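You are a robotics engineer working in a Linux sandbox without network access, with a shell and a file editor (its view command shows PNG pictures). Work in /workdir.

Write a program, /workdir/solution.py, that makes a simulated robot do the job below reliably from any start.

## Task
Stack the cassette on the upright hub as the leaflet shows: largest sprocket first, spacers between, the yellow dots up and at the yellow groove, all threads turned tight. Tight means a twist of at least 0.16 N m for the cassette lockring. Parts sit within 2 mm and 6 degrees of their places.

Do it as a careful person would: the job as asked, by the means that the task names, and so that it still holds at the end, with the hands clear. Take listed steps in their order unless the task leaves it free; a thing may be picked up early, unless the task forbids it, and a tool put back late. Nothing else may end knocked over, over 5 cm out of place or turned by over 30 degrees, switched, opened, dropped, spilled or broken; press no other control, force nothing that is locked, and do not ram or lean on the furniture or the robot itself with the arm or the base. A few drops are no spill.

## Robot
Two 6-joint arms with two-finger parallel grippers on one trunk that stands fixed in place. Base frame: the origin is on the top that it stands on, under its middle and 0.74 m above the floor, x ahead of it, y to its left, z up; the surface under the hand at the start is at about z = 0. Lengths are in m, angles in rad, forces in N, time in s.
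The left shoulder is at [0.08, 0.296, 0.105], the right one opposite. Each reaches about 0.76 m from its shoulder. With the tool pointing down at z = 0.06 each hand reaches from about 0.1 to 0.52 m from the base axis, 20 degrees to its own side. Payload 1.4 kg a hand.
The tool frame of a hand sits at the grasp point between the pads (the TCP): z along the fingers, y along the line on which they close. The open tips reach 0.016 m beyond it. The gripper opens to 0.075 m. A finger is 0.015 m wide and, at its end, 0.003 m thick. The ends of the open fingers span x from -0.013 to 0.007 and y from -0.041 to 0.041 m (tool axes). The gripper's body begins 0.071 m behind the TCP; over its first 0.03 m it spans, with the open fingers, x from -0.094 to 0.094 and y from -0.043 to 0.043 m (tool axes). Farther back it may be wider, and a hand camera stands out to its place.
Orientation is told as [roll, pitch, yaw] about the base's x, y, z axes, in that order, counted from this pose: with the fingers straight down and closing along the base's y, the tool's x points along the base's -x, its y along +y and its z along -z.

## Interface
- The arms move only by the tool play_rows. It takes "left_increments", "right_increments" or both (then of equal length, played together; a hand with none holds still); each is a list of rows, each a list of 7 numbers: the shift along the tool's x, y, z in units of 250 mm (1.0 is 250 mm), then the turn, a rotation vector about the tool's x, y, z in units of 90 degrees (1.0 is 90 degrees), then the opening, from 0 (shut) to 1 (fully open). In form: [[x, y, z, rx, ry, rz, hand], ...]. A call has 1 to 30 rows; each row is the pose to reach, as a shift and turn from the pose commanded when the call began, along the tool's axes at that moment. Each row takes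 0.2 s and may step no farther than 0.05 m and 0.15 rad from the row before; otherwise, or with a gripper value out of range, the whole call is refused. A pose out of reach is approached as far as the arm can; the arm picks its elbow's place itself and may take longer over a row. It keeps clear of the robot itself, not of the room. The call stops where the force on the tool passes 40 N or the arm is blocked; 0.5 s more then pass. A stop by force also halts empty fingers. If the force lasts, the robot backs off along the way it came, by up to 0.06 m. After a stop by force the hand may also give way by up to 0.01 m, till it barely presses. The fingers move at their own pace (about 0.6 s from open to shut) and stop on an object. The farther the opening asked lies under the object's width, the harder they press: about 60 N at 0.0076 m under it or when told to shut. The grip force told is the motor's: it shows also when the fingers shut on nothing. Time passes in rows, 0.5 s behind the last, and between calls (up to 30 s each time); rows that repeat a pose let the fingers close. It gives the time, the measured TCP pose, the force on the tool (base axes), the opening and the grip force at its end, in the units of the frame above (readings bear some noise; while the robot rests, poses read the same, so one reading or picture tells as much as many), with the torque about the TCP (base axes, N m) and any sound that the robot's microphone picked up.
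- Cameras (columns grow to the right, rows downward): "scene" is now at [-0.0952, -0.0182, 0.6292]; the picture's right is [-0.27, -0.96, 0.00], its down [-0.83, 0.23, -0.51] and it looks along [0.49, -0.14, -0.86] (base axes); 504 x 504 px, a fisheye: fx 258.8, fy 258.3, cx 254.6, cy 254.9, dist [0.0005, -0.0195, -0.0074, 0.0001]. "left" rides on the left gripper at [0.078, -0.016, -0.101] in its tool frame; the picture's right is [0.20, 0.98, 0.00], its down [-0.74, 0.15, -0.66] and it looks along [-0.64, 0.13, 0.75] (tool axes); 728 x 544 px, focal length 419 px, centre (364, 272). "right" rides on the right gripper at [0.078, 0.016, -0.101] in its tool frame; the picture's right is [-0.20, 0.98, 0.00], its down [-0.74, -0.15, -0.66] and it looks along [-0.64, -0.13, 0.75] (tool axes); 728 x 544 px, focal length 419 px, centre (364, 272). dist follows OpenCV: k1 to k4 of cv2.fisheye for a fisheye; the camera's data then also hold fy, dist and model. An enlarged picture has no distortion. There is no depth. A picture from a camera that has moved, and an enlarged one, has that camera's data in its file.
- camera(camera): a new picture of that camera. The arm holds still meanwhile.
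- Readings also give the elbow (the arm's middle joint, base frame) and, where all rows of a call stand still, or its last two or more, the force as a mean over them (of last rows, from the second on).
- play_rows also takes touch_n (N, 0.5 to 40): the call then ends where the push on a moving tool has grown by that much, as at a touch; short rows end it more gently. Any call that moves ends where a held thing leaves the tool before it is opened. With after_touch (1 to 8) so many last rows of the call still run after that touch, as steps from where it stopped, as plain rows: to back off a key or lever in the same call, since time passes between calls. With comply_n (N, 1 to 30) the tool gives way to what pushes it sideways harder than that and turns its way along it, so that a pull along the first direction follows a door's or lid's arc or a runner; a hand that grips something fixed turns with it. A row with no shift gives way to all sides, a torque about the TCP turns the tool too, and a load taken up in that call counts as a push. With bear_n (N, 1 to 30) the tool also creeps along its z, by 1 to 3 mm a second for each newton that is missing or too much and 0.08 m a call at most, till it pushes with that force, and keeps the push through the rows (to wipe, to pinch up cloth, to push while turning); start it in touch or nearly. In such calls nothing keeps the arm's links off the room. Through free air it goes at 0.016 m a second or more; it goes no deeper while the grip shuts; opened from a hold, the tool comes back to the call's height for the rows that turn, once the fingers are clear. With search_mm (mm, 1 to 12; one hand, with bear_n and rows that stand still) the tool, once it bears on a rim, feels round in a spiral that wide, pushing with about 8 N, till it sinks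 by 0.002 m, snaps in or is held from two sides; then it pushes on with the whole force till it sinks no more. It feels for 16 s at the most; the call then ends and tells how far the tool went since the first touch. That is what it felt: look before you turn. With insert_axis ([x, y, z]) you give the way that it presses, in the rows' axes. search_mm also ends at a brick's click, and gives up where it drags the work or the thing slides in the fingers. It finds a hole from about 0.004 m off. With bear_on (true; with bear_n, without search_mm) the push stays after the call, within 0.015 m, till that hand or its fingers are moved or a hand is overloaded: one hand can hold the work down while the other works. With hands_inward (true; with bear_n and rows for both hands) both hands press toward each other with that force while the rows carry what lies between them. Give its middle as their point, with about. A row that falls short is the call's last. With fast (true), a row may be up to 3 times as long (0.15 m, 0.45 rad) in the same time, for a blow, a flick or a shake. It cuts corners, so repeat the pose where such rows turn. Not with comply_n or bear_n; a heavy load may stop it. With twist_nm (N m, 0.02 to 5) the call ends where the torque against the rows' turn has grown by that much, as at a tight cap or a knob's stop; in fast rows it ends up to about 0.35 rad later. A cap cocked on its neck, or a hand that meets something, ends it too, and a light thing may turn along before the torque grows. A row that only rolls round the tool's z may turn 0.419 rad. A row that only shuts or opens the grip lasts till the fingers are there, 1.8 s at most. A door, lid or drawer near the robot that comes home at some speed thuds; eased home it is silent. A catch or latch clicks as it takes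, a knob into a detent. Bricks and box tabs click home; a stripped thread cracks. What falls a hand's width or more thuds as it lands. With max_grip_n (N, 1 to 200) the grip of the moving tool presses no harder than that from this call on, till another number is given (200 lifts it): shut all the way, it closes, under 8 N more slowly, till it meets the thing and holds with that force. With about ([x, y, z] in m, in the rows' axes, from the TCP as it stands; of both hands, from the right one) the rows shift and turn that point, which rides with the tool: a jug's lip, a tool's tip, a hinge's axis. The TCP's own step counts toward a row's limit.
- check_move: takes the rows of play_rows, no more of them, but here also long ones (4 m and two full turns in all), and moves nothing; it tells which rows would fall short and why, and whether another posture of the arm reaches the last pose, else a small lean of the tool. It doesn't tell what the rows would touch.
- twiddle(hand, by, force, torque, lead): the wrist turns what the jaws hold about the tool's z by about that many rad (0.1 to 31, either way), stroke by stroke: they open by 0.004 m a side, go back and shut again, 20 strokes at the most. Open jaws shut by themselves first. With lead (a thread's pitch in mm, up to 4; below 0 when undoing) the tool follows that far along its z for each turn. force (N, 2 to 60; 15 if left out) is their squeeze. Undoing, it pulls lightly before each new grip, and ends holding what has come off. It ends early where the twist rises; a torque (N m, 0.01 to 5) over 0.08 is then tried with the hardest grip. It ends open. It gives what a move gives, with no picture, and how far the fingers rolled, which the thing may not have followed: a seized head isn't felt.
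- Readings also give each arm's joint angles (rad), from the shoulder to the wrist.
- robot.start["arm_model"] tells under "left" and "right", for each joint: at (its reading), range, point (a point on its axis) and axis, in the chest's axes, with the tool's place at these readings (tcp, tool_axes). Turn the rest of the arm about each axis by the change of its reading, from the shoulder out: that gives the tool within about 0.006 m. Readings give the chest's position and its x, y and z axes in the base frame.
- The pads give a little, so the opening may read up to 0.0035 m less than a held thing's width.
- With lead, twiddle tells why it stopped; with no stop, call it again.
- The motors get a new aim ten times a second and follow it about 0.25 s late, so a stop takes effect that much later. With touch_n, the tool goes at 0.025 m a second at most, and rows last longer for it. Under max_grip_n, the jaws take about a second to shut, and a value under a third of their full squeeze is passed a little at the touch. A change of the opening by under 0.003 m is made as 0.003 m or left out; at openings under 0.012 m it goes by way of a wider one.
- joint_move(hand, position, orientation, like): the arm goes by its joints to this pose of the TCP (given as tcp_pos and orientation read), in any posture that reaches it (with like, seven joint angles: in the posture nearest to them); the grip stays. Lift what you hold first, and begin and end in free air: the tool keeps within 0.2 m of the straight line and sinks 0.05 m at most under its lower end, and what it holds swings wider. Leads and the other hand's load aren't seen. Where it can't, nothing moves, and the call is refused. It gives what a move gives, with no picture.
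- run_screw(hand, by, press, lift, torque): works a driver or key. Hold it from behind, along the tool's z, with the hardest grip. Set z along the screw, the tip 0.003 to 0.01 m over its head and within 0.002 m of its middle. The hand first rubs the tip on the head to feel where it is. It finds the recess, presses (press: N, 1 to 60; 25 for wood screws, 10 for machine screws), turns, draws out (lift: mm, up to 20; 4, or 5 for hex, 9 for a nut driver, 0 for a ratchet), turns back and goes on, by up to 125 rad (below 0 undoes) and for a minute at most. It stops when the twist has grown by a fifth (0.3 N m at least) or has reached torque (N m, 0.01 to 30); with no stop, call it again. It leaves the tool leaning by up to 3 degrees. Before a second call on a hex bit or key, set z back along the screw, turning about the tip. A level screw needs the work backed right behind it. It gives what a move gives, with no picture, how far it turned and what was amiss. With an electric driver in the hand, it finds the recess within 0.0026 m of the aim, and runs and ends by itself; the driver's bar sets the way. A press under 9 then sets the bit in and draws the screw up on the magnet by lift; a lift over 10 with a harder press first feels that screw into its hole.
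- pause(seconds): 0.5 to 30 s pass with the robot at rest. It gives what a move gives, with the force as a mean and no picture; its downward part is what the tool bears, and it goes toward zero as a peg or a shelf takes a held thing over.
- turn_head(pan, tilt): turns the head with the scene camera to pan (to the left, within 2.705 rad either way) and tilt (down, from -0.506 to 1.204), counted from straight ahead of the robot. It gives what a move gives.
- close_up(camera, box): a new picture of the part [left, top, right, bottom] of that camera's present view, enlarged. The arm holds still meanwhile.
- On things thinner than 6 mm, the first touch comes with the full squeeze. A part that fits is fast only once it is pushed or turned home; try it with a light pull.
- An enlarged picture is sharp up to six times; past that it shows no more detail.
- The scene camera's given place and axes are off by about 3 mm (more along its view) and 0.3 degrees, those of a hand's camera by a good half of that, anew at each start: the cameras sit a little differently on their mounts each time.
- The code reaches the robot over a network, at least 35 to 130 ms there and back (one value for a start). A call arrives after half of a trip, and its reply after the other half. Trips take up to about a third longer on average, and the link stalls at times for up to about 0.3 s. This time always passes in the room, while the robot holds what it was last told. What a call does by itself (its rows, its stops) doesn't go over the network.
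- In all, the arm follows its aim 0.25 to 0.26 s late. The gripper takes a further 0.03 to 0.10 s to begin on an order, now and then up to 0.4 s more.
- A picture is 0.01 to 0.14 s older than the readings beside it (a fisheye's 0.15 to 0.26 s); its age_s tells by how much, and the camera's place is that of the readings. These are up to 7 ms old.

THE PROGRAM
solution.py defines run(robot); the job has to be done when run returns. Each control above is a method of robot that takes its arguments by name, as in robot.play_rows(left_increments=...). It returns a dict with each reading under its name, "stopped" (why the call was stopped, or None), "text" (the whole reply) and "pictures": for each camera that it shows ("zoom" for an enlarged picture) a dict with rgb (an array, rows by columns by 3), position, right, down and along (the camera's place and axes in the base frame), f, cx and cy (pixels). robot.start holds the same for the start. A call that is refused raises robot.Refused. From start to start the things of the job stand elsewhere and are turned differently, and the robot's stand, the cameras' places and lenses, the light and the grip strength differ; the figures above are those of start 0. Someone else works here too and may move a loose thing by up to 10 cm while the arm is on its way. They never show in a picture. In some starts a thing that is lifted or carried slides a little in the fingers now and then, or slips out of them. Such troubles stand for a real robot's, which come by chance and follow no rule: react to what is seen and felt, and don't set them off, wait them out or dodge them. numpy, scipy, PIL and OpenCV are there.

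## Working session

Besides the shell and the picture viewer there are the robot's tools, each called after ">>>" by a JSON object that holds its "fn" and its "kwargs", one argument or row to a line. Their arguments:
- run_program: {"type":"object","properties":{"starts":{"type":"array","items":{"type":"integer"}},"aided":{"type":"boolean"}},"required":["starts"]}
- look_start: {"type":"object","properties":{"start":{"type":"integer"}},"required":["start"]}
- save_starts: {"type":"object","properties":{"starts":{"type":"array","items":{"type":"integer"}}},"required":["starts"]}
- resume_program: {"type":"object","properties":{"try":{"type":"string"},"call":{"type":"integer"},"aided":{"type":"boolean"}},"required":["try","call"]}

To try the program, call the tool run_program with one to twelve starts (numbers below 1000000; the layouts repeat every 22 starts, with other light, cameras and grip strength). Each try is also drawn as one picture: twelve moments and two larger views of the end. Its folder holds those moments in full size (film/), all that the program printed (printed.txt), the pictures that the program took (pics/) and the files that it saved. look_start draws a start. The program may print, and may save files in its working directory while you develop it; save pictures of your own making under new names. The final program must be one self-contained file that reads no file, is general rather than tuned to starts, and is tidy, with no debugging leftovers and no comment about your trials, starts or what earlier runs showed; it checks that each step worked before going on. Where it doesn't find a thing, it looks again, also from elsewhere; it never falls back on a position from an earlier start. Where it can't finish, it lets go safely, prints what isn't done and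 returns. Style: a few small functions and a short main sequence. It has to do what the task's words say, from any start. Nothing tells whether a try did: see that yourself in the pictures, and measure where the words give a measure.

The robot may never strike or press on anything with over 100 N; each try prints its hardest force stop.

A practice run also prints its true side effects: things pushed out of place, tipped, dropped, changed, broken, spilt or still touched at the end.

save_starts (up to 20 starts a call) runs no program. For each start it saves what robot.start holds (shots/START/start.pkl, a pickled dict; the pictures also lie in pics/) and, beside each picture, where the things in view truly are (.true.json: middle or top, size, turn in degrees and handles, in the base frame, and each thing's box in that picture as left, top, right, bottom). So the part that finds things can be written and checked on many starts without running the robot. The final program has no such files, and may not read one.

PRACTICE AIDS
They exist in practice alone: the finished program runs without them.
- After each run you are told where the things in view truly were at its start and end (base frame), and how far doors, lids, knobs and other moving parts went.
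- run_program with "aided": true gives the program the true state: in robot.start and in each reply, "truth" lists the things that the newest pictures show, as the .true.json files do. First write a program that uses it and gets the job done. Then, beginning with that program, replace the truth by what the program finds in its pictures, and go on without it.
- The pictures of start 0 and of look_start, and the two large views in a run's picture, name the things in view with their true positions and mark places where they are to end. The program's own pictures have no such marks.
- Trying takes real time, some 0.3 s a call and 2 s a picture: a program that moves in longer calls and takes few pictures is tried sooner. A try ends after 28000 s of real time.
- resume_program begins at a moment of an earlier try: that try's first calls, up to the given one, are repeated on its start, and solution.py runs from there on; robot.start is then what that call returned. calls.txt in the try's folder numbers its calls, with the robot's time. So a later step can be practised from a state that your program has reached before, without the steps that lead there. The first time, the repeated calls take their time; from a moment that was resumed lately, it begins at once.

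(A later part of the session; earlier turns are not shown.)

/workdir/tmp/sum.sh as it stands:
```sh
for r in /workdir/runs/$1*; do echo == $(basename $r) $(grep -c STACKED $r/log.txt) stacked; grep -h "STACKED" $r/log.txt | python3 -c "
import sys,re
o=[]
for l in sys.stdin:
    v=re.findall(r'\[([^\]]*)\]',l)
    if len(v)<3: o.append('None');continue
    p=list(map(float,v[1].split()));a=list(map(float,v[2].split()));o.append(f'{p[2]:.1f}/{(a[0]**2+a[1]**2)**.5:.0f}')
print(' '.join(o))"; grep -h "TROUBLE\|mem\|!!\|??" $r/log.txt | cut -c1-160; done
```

```bash
cd /workdir && bash tmp/sum.sh 076 | grep -v "torque grew\| mem "; grep -h " fingers " runs/076*/log.txt | awk '{printf "%s %s%s%s%s  ", $6,$7,$8,$9,$10; if(NR%6==0) print ""}' | cut -c1-220
```

```text
== 076_start410 6 stacked
-0.2/1 0.4/0 0.1/1 0.6/0 -0.3/0 0.8/0
[268 574s 714r]   !! play_rows stopped in row 4 (left hand): the held thing left the tool; the commanded pose is now the measured one []
[289 595s 754r]   ?? trouble ('the 24 tooth sprocket is not seen in the rack',) ['spot_racked', 'fetch_racked', 'fetch', 'stack']
[317 628s 795r]   ?? trouble ('the 24 tooth sprocket is not seen in the rack',) ['spot_racked', 'fetch_racked', 'fetch', 'stack']
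[344 656s 831r]   ?? trouble ('the 24 tooth sprocket is not seen in the rack',) ['spot_racked', 'fetch_racked', 'fetch', 'stack']
[371 684s 869r]   ?? trouble ('the 24 tooth sprocket is not seen in the rack',) ['spot_racked', 'fetch_racked', 'fetch', 'stack']
[399 714s 910r]   ?? trouble ('the 24 tooth sprocket is not seen in the rack',) ['spot_racked', 'fetch_racked', 'fetch', 'stack']
[399 714s 910r] TROUBLE the 24 tooth sprocket is not seen in the rack ['stack', 'fetch', 'fetch_racked', 'spot_racked']
== 076_start411 20 stacked
-1.1/0 0.0/0 0.6/5 0.3/1 -0.5/0 0.2/0 -0.8/0 0.0/0 -1.0/0 0.1/0 -0.8/0 -0.3/0 -1.1/1 -0.0/0 -0.7/1 -0.4/0 -0.9/1 -0.9/0 -0.9/1 -1.5/0
== 076_start412 20 stacked
-0.2/0 -0.0/1 -0.5/1 0.2/1 -0.3/1 0.1/1 -0.3/1 0.0/1 -0.6/1 0.1/1 -0.4/1 -0.1/1 -0.6/1 -0.1/1 -0.5/1 -0.5/1 -0.7/1 -0.6/0 -0.4/0 -1.1/1
[137 300s 322r]   ?? UNSEATED the 32 tooth sprocket [-0.2 -0.2 -1.4] [-2.2  1.3 -0.3]
[157 312s 350r]   ?? trouble ('the hub is not seen',) ['find_hub_again', 'rub_home', 'is_home', 'stack', 'stack', 'run']
[159 317s 356r]   ?? UNSEATED the 32 tooth sprocket [-0.3 -0.3 -2.3] [-1.2  0.6 -0.4]
[414 824s 945r]   ?? trouble ('the right arm finds no free way',) ['route', 'travel', 'watchers', 'put_on_pinched']
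[522 1037s 1136r]   ?? trouble ('the right arm finds no free way',) ['route', 'travel', 'watchers', 'put_on_pinched']
[626 1275s 1337r]   ?? trouble ('the right arm finds no free way',) ['route', 'travel', 'watchers', 'put_on_pinched']
== 076_start413 20 stacked
-0.6/0 0.1/0 -0.2/0 0.3/0 -0.3/0 -0.0/1 -0.3/1 0.2/0 -0.5/1 0.2/0 -0.8/1 0.2/0 -1.0/0 -0.0/0 -0.6/1 -0.6/1 -0.7/1 -0.8/1 0.1/3 -1.4/1
== 076_start414 20 stacked
-0.4/0 0.1/1 -1.0/1 -0.1/1 -0.8/0 0.1/1 -0.9/0 0.2/1 -0.7/0 0.2/1 -0.8/1 -0.0/1 -0.8/1 -0.3/1 -0.8/0 -0.5/0 -1.1/1 -0.7/0 -0.9/0 -1.4/0
[556 1173s 1279r]   !! ["right hand out of reach, approached as far as the arm can: row 5 (row 5: the arm would meet the robot's body; short by 0.003 m and 0.0 
[557 1174s 1280r]   ?? trouble ('the right arm was held up',) ['follow', 'approach', 'fetch_flat']
== 076_start415 20 stacked
-0.3/1 0.7/0 -0.4/1 0.2/0 -0.2/0 0.3/0 -0.2/0 0.3/0 -0.3/0 0.0/0 -0.5/0 0.2/1 -0.8/1 -0.2/1 -0.6/0 -0.5/0 -0.7/1 -0.9/0 -0.8/0 -1.4/0
== 076_start416 20 stacked
-1.0/0 -0.1/1 -0.7/0 0.3/1 -0.5/1 0.0/1 -0.6/0 0.1/1 -0.9/0 -0.1/1 -0.8/0 0.1/1 -1.0/1 -0.4/1 -0.4/0 -0.5/1 -0.6/0 -0.9/0 -0.5/0 -1.2/0
== 076_start417 20 stacked
-0.2/0 0.6/0 0.6/2 0.6/0 -0.7/0 0.4/0 -0.2/0 0.5/0 -0.5/0 0.4/0 -0.5/0 0.4/0 -0.7/0 0.1/0 -0.6/1 -0.7/0 -0.6/1 -0.7/1 -0.7/1 -1.2/1
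== 076_start418 20 stacked
0.3/0 0.8/0 0.1/0 0.9/0 0.4/0 0.6/1 -0.0/0 0.8/0 -0.1/0 0.9/0 -0.2/0 0.4/0 -0.4/1 0.5/1 -0.4/1 -0.2/1 -0.3/1 -0.9/1 -0.6/1 -1.1/1
== 076_start419 20 stacked
-0.1/0 0.3/1 -0.2/1 0.2/1 -0.4/0 0.3/1 -0.3/0 0.5/1 -0.5/1 -0.1/1 -0.5/0 0.4/0 -0.6/1 -0.3/0 -0.6/0 -0.3/0 -0.7/0 -0.8/0 -0.7/0 -1.3/0
0.78 [77.2-17.1-102.1]  1.0 [77.3-17.1-101.9]  0.99 [76.715.6-100.5]  0.98 [76.915.3-100.3]  0.67 [77.15.7-101.2]  1.0 [76.9-17.5-102.1]  
1.0 [75.9-15.7-99.9]  1.0 [75.9-15.5-99.9]  0.95 [78.116.5-100.6]  0.93 [78.16.3-100.7]  0.68 [78.116.6-101.8]  0.98 [75.9-15.5-99.9]  
1.0 [79.4-17.6-104.6]  1.0 [79.4-17.6-104.6]  0.96 [75.914.-99.4]  1.0 [75.813.9-99.4]  0.7 [76.114.-99.5]  1.0 [79.3-17.9-104.7]  
0.94 [77.-16.9-103.  1.0 [77.-16.7-102.8]  0.94 [75.315.-99.1]  0.97 [75.515.5-98.8]  0.68 [75.814.7-100.  1.0 [77.2-16.7-102.7]  
0.74 [78.6-15.4-101.2]  0.99 [78.4-15.3-100.8]  1.0 [76.916.5-100.2]  0.92 [76.916.6-100.2]  0.66 [77.116.5-101.2]  1.0 [78.7-15.3-100.6]  
0.73 [79.-14.5-99.8]  1.0 [79.-14.4-99.9]  1.0 [75.115.2-98.2]  1.0 [74.915.5-98.2]  0.62 [74.615.-100.  1.0 [78.9-14.8-99.9]  
0.96 [78.4-14.7-104.9]  1.0 [78.5-14.6-104.7]  0.99 [76.216.2-100.  0.96 [76.216.5-99.9]  0.67 [76.716.4-100.7]  1.0 [78.8-14.7-104.5]  
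0.86 [77.1-17.9-101.3]  1.0 [76.9-17.9-101.4]  0.98 [79.117.2-102.3]  0.9 [78.917.7-102.1]  0.6 [79.117.5-102.9]  1.0 [77.1-17.8-101.4]  
0.92 [77.5-14.9-103.4]  1.0 [77.5-14.9-103.3]  0.93 [78.816.-101.2]  1.0 [78.716.2-101.1]  0.53 [79.216.1-101.6]  1.0 [77.9-14.6-103.1]  
0.84 [76.8-15.4-102.2]  0.94 [77.2-15.4-101.7]  1.0 [77.117.-101.5]  0.78 [77.17.-101.3]  0.69 [77.616.9-101.8]  1.0 [77.4-15.3-101.7]  
```

```bash
cd /workdir && ls && ls runs | tail -15 && wc -l src/*.py main.py
```

```text
__pycache__
build.py
dev.py
fake.py
lib0.py
lib1.py
lib2.py
lib3.py
lib4.py
main.py
models.py
pics
runs
see.py
sheet.py
shots
solution.py
src
start0
tmp
vis1.py
075_start405
075_start406
075_start407
075_start408
075_start409
076_start410
076_start411
076_start412
076_start413
076_start414
076_start415
076_start416
076_start417
076_start418
076_start419
   169 src/a_geo.py
   273 src/b_arm.py
   148 src/c_see.py
   212 src/d_models.py
    70 src/e_survey.py
    76 src/f_bench.py
   193 src/g_plan.py
   201 src/h_rack.py
   238 src/i_hub.py
    76 src/j_loose.py
   132 src/k_job.py
  1788 main.py
  3576 total
```

```bash
cd /workdir && cat src/a_geo.py src/b_arm.py
```

```text
"""Stacks the ten-speed cassette on its hub and turns the lockring tight."""
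import contextlib
import itertools

import cv2
import numpy as np
from numpy.linalg import inv, norm
from scipy import ndimage, optimize, signal
from scipy.spatial.transform import Rotation

X, Y, Z = np.eye(3)
RANDOM = np.random.default_rng(0)


class Trouble(Exception):
    """A step did not work."""


class Dropped(Exception):
    """A part has left the hand."""


def retry(times, step, recover):
    """Gives what the step gives; after a trouble it recovers and tries again."""
    for _ in range(times - 1):
        try:
            return step()
        except Trouble:
            recover()
    return step()


# ---------------------------------------------------------------- poses (4 x 4, also in batches)

def pose(place=(0, 0, 0), axes=np.eye(3)):
    place, axes = np.asarray(place, float), np.asarray(axes)
    T = np.zeros(np.broadcast_shapes(place.shape[:-1], axes.shape[:-2]) + (4, 4))
    T[..., :3, :3], T[..., :3, 3], T[..., 3, 3] = axes, place, 1
    return T


def turn(axis, angle):
    K = np.cross(np.eye(3), axis)
    angle = np.asarray(angle, float)[..., None, None]
    return pose(axes=np.eye(3) + np.sin(angle) * K + (1 - np.cos(angle)) * K @ K)


def twist(v):
    return pose(v[..., :3], Rotation.from_rotvec(v[..., 3:]).as_matrix())


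def untwist(T):
    return np.concatenate([T[..., :3, 3], Rotation.from_matrix(T[..., :3, :3]).as_rotvec()], -1)


def moved(T, by):
    return pose(by) @ T


def lifted(T, height):
    return moved(T, np.multiply.outer(height, Z))


def apply(T, points):
    return points @ np.swapaxes(T[..., :3, :3], -1, -2) + T[..., None, :3, 3]


def unit(v):
    return v / (norm(v, axis=-1, keepdims=True) + 1e-12)


def heading(T):
    return np.arctan2(T[1, 0], T[0, 0])


def level(T):
    return pose(T[:3, 3]) @ turn(Z, heading(T)) @ turn(X, np.pi * (T[2, 2] < 0))


def wrap(angle):
    return (angle + np.pi) % (2 * np.pi) - np.pi


def grid(*values):
    return [v.ravel() for v in np.meshgrid(*values, indexing="ij")]


def line(start, end, step=0.02, angle=0.1):
    """The poses of a straight move, without its start."""
    v = untwist(inv(start) @ end)
    n = int(max(norm(v[:3]) / step, norm(v[3:]) / angle)) + 1
    return start @ twist(np.outer(np.arange(1, n + 1) / n, v))


# ---------------------------------------------------------------- kinematics of an arm

DOWN = pose(axes=np.diag([-1.0, 1, -1]))
FLANGE = pose([0.1663, 0, -0.044]) @ turn(Y, np.pi / 2)
UPPER_ARM, FOREARM, BEND = 0.264, np.hypot(0.245, 0.06), np.arctan2(0.06, 0.245)
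LOW = np.array([-2.58, -1.536, 0.35, -1.476, -1.45, -2.059])
HIGH = np.array([2.58, 2.059, 3.054, 1.536, 1.45, 2.059])


def links(base, q):
    """The poses of upper arm, forearm, wrist and tool."""
    upper = pose(base) @ turn(Z, q[..., 0]) @ pose([0.02, 0, 0]) @ turn(Y, q[..., 1])
    fore = upper @ pose([0, 0, UPPER_ARM]) @ turn(Y, q[..., 2] - np.pi / 2)
    wrist = fore @ pose([0.245, 0, 0.06]) @ turn(Y, q[..., 3])
    return upper, fore, wrist, wrist @ pose([0.074, 0, 0]) @ turn(Z, q[..., 4]) @ turn(X, q[..., 5]) @ FLANGE


def joints(base, T):
    """The joint angles for a tool pose; out of reach they lie beyond the elbow's range."""
    W = T @ inv(FLANGE)
    x, y, z = np.moveaxis(W[..., :3, 3] - base, -1, 0)
    swing = np.arctan2(y, x)
    M = turn(Z, -swing) @ W
    pitch = np.arctan2(-M[..., 2, 0], M[..., 0, 0])
    out, up = np.hypot(x, y) - 0.02 - 0.074 * np.cos(pitch), z + 0.074 * np.sin(pitch)
    elbow = np.arccos(np.clip((out**2 + up**2 - UPPER_ARM**2 - FOREARM**2) / (2 * UPPER_ARM * FOREARM), -1, 1))
    shoulder = np.arctan2(out, up) - np.arctan2(FOREARM * np.sin(elbow), UPPER_ARM + FOREARM * np.cos(elbow))
    return np.stack([swing, shoulder, elbow + BEND, pitch - shoulder - elbow - BEND + np.pi / 2,
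                     np.arcsin(np.clip(M[..., 1, 0], -1, 1)), np.arctan2(-M[..., 1, 2], M[..., 1, 1])], -1)


class Solid:
    """An obstacle: a box with the given half sizes, rounded about its z by radius."""

    def __init__(self, place, half, radius=0.0):
        self.inverse, self.half, self.radius = inv(place), np.array(half), radius

    def gap(self, balls):
        d = abs(apply(self.inverse, balls[..., :3])) - self.half
        side = np.hypot(np.maximum(d[..., 0], 0), np.maximum(d[..., 1], 0)) - self.radius
        return (np.hypot(np.maximum(side, 0), np.maximum(d[..., 2], 0)) - balls[..., 3]).min(-1)


def post(place, radius, bottom, top):
    return Solid(pose([place[0], place[1], (bottom + top) / 2]), [0, 0, (top - bottom) / 2], radius)


def carried(T, balls):
    centres = apply(T, balls[:, :3])
    return np.concatenate([centres, np.broadcast_to(balls[:, 3:], centres.shape[:-1] + (1,))], -1)


def gap_between(a, b):
    gaps = [(norm(a[..., :3] - ball[..., None, :3], axis=-1) - a[..., 3] - ball[..., 3:]).min(-1)
            for ball in np.moveaxis(b, -2, 0)]
    return np.min(gaps, 0)


# Balls (x, y, z, radius) that cover the links.
UPPER_BALLS = np.array([(0, 0, z, r) for z, r in ((0, 0.036), (0.041, 0.036), (0.1, 0.028), (0.15, 0.03), (0.21, 0.032), (0.264, 0.042))])
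FORE_BALLS = np.array([(x, 0, 0.06, 0.038) for x in (0.03, 0.085, 0.14, 0.19, 0.245)])
WRIST_BALLS = np.array([(0.04, 0, 0.02, 0.042), (0.074, 0, 0.065, 0.042)])
HAND_BALLS = np.array([(-0.044, 0, z, 0.032) for z in (-0.125, -0.165)]
                      + [(x, y, -0.083, 0.026) for x in (-0.075, -0.043, -0.011) for y in (-0.026, 0.026)])


def camera_balls(side):
    return np.array([(0.085, -0.016 * side, -0.112, 0.026), (0.035, -0.008 * side, -0.113, 0.016)])


def finger_balls(width):
    """From the roots to the two tips."""
    plate = ((-0.081, -0.063, 0.016), (-0.042, -0.055, 0.015), (-0.005, -0.055, 0.0185), (-0.028, -0.027, 0.009),
             (-0.004, -0.024, 0.009), (-0.008, -0.005, 0.007), (0.001, 0.009, 0.005))
    return np.array([(x, s * (width / 2 + r - 0.003), z, r) for x, z, r in plate for s in (1, -1)])


# ---------------------------------------------------------------- an arm

FULL_OPENING = 0.075
ROW_UNITS = np.repeat([0.25, np.pi / 2], 3)
ERROR_SPREAD = np.r_[np.radians([1, 0.4, 0.4, 1, 1, 5]), 0.01, 0.01, 0.01]
PARKED = {"left": (1.8, -0.3, 1.5, 0.5, 0, 0), "right": (-2.0, 0.2, 1.1, 0.6, 0, 0)}
WRIST_SLACK = np.array([0, 0, 0, 0.06, 0.086, 0])
TRUNK = Solid(pose(0.035 * X) @ turn(Y, -0.37), [0, 0, 0.7], 0.034)
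OUT_OF_SIGHT = (-2.45, 1.0, 0.6, -1.0, 0, 0)
SHOULDER_BALLS, FINGER_BALLS = 2, len(finger_balls(0))


class Arm:
    """Takes and gives true poses: the readings are corrected by joint offsets and a shift of the base."""

    def __init__(self, robot, hand, obstacles):
        self.robot, self.hand, self.obstacles = robot, hand, obstacles
        self.side = 1 if hand == "left" else -1
        self.base = np.array([0.06, 0.3 * self.side, 0.105])
        self.error = np.zeros(9)
        self.reply = robot.start
        self.told = self.reading
        self.opening = min(self.width, FULL_OPENING)
        self.part, self.hold, self.span, self.way_back = None, np.eye(4), 0.0, None
        self.other, self.barred = None, []
        self.picture, self.mount, self.clearest = None, None, -1.0

    def find_fingers(self):
        """The fingertips show where the hand's camera truly sits; the clearest picture of them counts."""
        self.picture = self.robot.camera(camera=self.hand)["pictures"][self.hand]
        view, model, T = View(self.picture), finger_model(self.width), self.reading
        starts = view.ranked(model, T, moved(T, RANDOM.normal(0, 0.0025, (6000, 3))), 0.0005)[:12]
        fit = best_fit(view.fit(model, start, [0.002] * 3 + [0.0001, 0.0001, 0.003], T) for start in starts)
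        if fit.share > self.clearest:
            self.mount, self.clearest = pose(-(inv(T) @ fit.place)[:3, 3]) @ inv(T) @ camera_pose(self.picture), fit.share

    @property
    def reading(self):
        axes = Rotation.from_euler("xyz", self.reply[self.hand + "_orientation"]).as_matrix()
        return pose(self.reply[self.hand + "_tcp_pos"], axes) @ DOWN

    @property
    def width(self):
        return self.reply[self.hand + "_gripper_width"]

    @property
    def tool(self):
        return self.corrected(self.reading)

    @property
    def aim(self):
        return self.corrected(self.told)

    @property
    def held(self):
        """The pose of the part in the hand; hold is the tool's pose in that part's frame."""
        return self.tool @ inv(self.hold)

    @property
    def lag(self):
        return self.aim @ inv(self.tool)

    def forward(self, q):
        return links(self.base + self.error[6:], q + self.error[:6])[-1]

    def inverse(self, T):
        return joints(self.base + self.error[6:], T) - self.error[:6]

    def corrected(self, reading):
        return self.forward(joints(self.base, reading))

    def balls(self, q, width, error):
        """The balls round upper arm, forearm with wrist, camera, and hand with fingers."""
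        upper, fore, wrist, tool = links(self.base + error[6:], q + error[:6])
        return (carried(upper, UPPER_BALLS), np.concatenate([carried(fore, FORE_BALLS), carried(wrist, WRIST_BALLS)], -2),
                carried(tool, camera_balls(self.side)), carried(tool, np.r_[HAND_BALLS, finger_balls(width)]))

    def body(self):
        return np.concatenate(self.balls(self.inverse(self.tool), max(self.width, self.opening), self.error))

    def load(self, q):
        """The balls round the held part, if there is one."""
        return [carried(self.forward(q) @ inv(self.hold), self.part.balls())] if self.part else []

    def room_to_robot(self, q, width, load):
        """The robot keeps clear of itself by its readings, so the arm's errors don't count here."""
        upper, fore, camera, grip = self.balls(q, width, 0 * self.error)
        grip = np.concatenate([grip, *load], -2)
        plate, whole = Solid(pose(self.base * (1, 1, 0)), [0.034, 0.093, 0.049]), np.concatenate([upper, fore, camera, grip], -2)
        gaps = [TRUNK.gap(whole), post(self.other.base, 0.06, 0, 0.14).gap(whole), norm(fore[:, -1, :2] - self.base[:2], axis=-1) - 0.08]
        for balls, margin in ((camera, 0.002), (grip, 0.011)):
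            gaps += [plate.gap(balls) - margin, gap_between(balls, upper) - margin]
        return np.min(gaps, 0)

    def room(self, q, width=None, near=()):
        """The least distance to anything, with 0.1 rad to a joint's end counting as 0.02 m.

        The fingers may touch the obstacles that are named in near."""
        q, width = np.asarray(q), width or max(self.width, self.opening)
        play = np.minimum(q - LOW, HIGH - q)
        inside = (play + WRIST_SLACK).min(-1) > 0
        room = np.where(inside, 0.005 + np.maximum(0.15 * play, 0.05 * play).min(-1), -0.01)
        if not inside.any():
            return room
        q = q[inside]
        load = [] if near else self.load(q)
        whole = np.concatenate([*self.balls(q, width, self.error), *load], -2)[:, SHOULDER_BALLS:]
        spare_reach = (UPPER_ARM + FOREARM) / 8 * (q[:, 2] - BEND) ** 2
        gaps = [room[inside], spare_reach, self.room_to_robot(q, width, load)]
        gaps += [0.06 * norm(q - barred, axis=-1) for barred in self.barred]
        gaps += [solid.gap(whole[:, :-FINGER_BALLS] if name in near else whole) for name, solid in self.obstacles()]
        if not near:
            other = np.concatenate([self.other.body(), *self.other.load(self.other.inverse(self.other.tool))])
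            gaps.append(gap_between(whole, other) - 0.015)
        room[inside] = np.min(gaps, 0)
        return room

    def reachable(self, poses):
        """The joint angles for the poses; where the wrist can't bend that far, the tool leans outward."""
        for _ in range(6):
            q = self.inverse(poses)
            excess = np.maximum(q[:, 3] - HIGH[3] + 0.004, 0)
            poses = pose(poses[:, :3, 3]) @ twist(np.c_[0 * q[:, :3], polar(excess / 2, q[:, 0] - np.pi / 2)]) @ pose(axes=poses[:, :3, :3])
        return q

    def rows(self, poses, opening):
        steps = untwist(inv(self.told) @ poses) / ROW_UNITS
        return {self.hand + "_increments": [[*map(float, step), float(opening / FULL_OPENING)] for step in steps]}

    def play(self, poses, opening=None, **options):
        """Moves through the poses; gives the reason if it ended early."""
        self.opening = self.opening if opening is None else opening
        poses = links(self.base, self.reachable(np.array([*line(self.aim, poses[0], 0.048, 0.145)[:-1], *poses])))[-1]
        for i in range(0, len(poses), 30):
            try:
                self.reply = self.robot.play_rows(**self.rows(poses[i:i + 30], self.opening), **options)
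            except self.robot.Refused:
                return "refused"
            self.told = poses[i:i + 30][-1]
            reason = self.reply["stopped"] or "out of reach" * ("out of reach" in self.reply["text"])
            if reason:
                self.aim_anew()
                return reason
        return ""

    def aim_anew(self):
        """After a call that ended early, the commanded pose is set to the measured one."""
        self.told = self.reading
        if "now the measured" not in self.reply["text"]:
            with contextlib.suppress(self.robot.Refused):
                self.reply = self.robot.joint_move(hand=self.hand, position=self.reply[self.hand + "_tcp_pos"],
                                                   orientation=self.reply[self.hand + "_orientation"])

    def follow(self, poses, opening=None, **options):
        reason = self.play(poses, opening, **options)
        if self.part and ("left the tool" in reason or self.width < max(self.span - 0.005, 0.0002)):
            self.part = None
            raise Dropped
        if reason:
            self.barred.append(self.inverse(self.tool))
            raise Trouble(f"the {self.hand} arm was held up")

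    def move(self, T, step=0.02, opening=None, rest=0):
        self.follow([*line(self.aim, T, step)] + [T] * rest, opening)

    def grip(self, opening, **options):
        self.follow([self.aim] * 2, opening, **options)

    def take(self, part, hold, way):
        """Notes the part that the tool has taken out by that way."""
        self.part, self.hold, self.span, self.way_back = part, hold, self.width, way[::-1] @ inv(hold)

    def relax(self):
        """Aims at where the tool is, so that it stops pushing."""
        self.move(self.tool)

    def settle(self, T, across=0.001, height=0.0006):
        """Aims beyond T by what the soft joints fall short of it; since they stick and slip, that may take some tries."""
        for _ in range(8):
            miss = untwist(inv(self.tool) @ T)
            if (abs(T - self.tool)[:3, 3] < (across, across, height)).all() and norm(miss[3:]) < 0.015:
                return
            if norm((self.tool - self.aim)[:3, 3] / (0.013, 0.013, 0.022)) > 1:
                raise Trouble(f"the {self.hand} hand touches something")
            self.move(self.aim @ twist(0.8 * miss), 0.01)

    def clear_ways(self, starts, ends, tight):
        """Which straight ways in joint space keep their distance; near the tight places less of it will do."""
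        clear = np.ones(len(starts), bool)
        for parts in ((0.25, 0.5, 0.75, 1), np.arange(1, 32, 2) / 32, np.arange(1, 64, 2) / 64):
            q = starts[clear, None] + (ends - starts)[clear, None] * np.array(parts)[:, None]
            need = np.min([room - 0.003 + 0.04 * norm(q - place, axis=-1) for place, room in tight], 0)
            clear[clear] = (self.room(q) > np.minimum(0.018, need)).all(-1)
            if not clear.any():
                break
        return clear

    def route(self, start, goal):
        """Grows ways from both ends till two of them can be joined."""
        tight, trees = [(end, self.room(end)) for end in (start, goal)], ([[start]], [[goal]])
        tried = np.zeros((0, 0), bool)
        for _ in range(40):
            tips = [np.array([way[-1] for way in tree]) for tree in trees]
            lengths = [np.array([norm(np.diff(way, axis=0), axis=1).sum() for way in tree]) for tree in trees]
            cost = np.add.outer(*lengths) + norm(tips[0][:, None] - tips[1], axis=-1)
            tried = np.pad(tried, [(0, now - before) for now, before in zip(cost.shape, tried.shape)])
            cost = np.where(tried, np.inf, cost * RANDOM.uniform(1, 1.3, cost.shape))
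            i, j = np.unravel_index(np.argsort(cost, None)[:80], cost.shape)
            tried[i, j] = True
            for k in np.flatnonzero(self.clear_ways(tips[0][i], tips[1][j], tight)):
                return trees[0][i[k]] + trees[1][j[k]][::-1]
            for tree, own, far in zip(trees, tips, (goal, start)):
                parents, spread = RANDOM.integers(len(tree), size=60), RANDOM.uniform(0.1, 0.7, (60, 1))
                vias = own[parents] + RANDOM.uniform(0, 0.4, (60, 1)) * (far - own[parents])
                vias += spread * (RANDOM.normal(size=(60, 6)) - [0, 0.7, 0, 0, 0, 0])
                tree += [tree[parents[k]] + [vias[k]] for k in np.flatnonzero(self.clear_ways(own[parents], vias, tight))]
        raise Trouble(f"the {self.hand} arm finds no free way")

    def travel(self, T, opening=None):
        """Goes to T round the obstacles."""
        self.opening = self.opening if opening is None else opening
        way = self.route(self.inverse(self.aim), self.inverse(T))
        poses = []
        for a, b in zip(way, way[1:]):
            if norm(b - a) > 1e-6:
                fine = self.forward(np.linspace(a, b, 101))
                steps = untwist(inv(fine[:-1]) @ fine[1:])
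                rows = np.maximum(norm(steps[:, :3], axis=1) / 0.046, norm(steps[:, 3:], axis=1) / 0.14).max() * 100
                poses += [*self.forward(np.linspace(a, b, int(rows) + 2)[1:]), self.forward(b)]
        self.follow(poses or [T])

    def rise(self):
        """Takes the fingers straight up, leaning the hand outward so that the wrist can follow."""
        T, parts = self.aim, np.arange(1, 9) / 8
        across = turn(Z, self.inverse(T)[0])[:3, 1]
        self.follow(pose(T[:3, 3] + np.outer(parts, 0.16 * Z)) @ turn(across, -0.8 * parts) @ pose(axes=T[:3, :3]))

    def parked(self, posture=None):
        return self.inverse(self.aim)[0] * self.side > abs((posture or PARKED[self.hand])[0]) - 0.2

    def park(self, posture=None):
        if not self.parked(posture):
            self.travel(self.forward(np.array(posture or PARKED[self.hand])))

    def look(self, point=None, size=None):
        """A picture from the hand's camera, enlarged to a square of that size round the point."""
        if point is None:
            picture = self.robot.camera(camera=self.hand)["pictures"][self.hand]
        else:
            picture = enlarge(self.robot, self.hand, self.picture, self.tool @ self.mount, point, size)
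        axes = self.reading[:3, :3].T @ camera_pose(picture)[:3, :3]
        return View(picture, self.tool @ pose(self.mount[:3, 3], axes))

    def vantage(self, point, toward, distance, spread=0.2, near=None):
        """A free tool pose from which the camera sees the point between the fingers, from about the direction toward."""
        n = 6000
        away = unit(unit(toward) + RANDOM.normal(0, spread, (n, 3)))
        far = distance * RANDOM.uniform(0.85, 1.5, n)
        aside = turn(Y, RANDOM.uniform(-0.08, 0.08, n)) @ turn(X, RANDOM.uniform(-0.32, -0.18, n))
        across = unit(np.cross(away, RANDOM.normal(size=(n, 3))))
        cameras = pose(point + away * far[:, None], np.stack([across, np.cross(across, away), -away], -1)) @ aside
        tools = cameras @ inv(self.mount)
        q = self.inverse(tools)
        room = self.room(q)
        near = self.inverse(self.aim if near is None else near)
        cost = norm(away - unit(toward), axis=1) + 0.5 * far / distance + 0.15 * norm(q - near, axis=1)
        sight = np.r_[point, 0] + np.c_[away * far[:, None], np.zeros(n)][:, None] * np.linspace(0.15, 1, 8)[:, None]
        cost += 40 * np.maximum(0.04 - room, 0) + 30 * np.maximum(0.05 - gap_between(sight, self.other.body()[:-FINGER_BALLS]), 0)
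        if room[cost.argmin()] < 0.015:
            raise Trouble(f"the {self.hand} camera can't get there")
        return tools[cost.argmin()]
```

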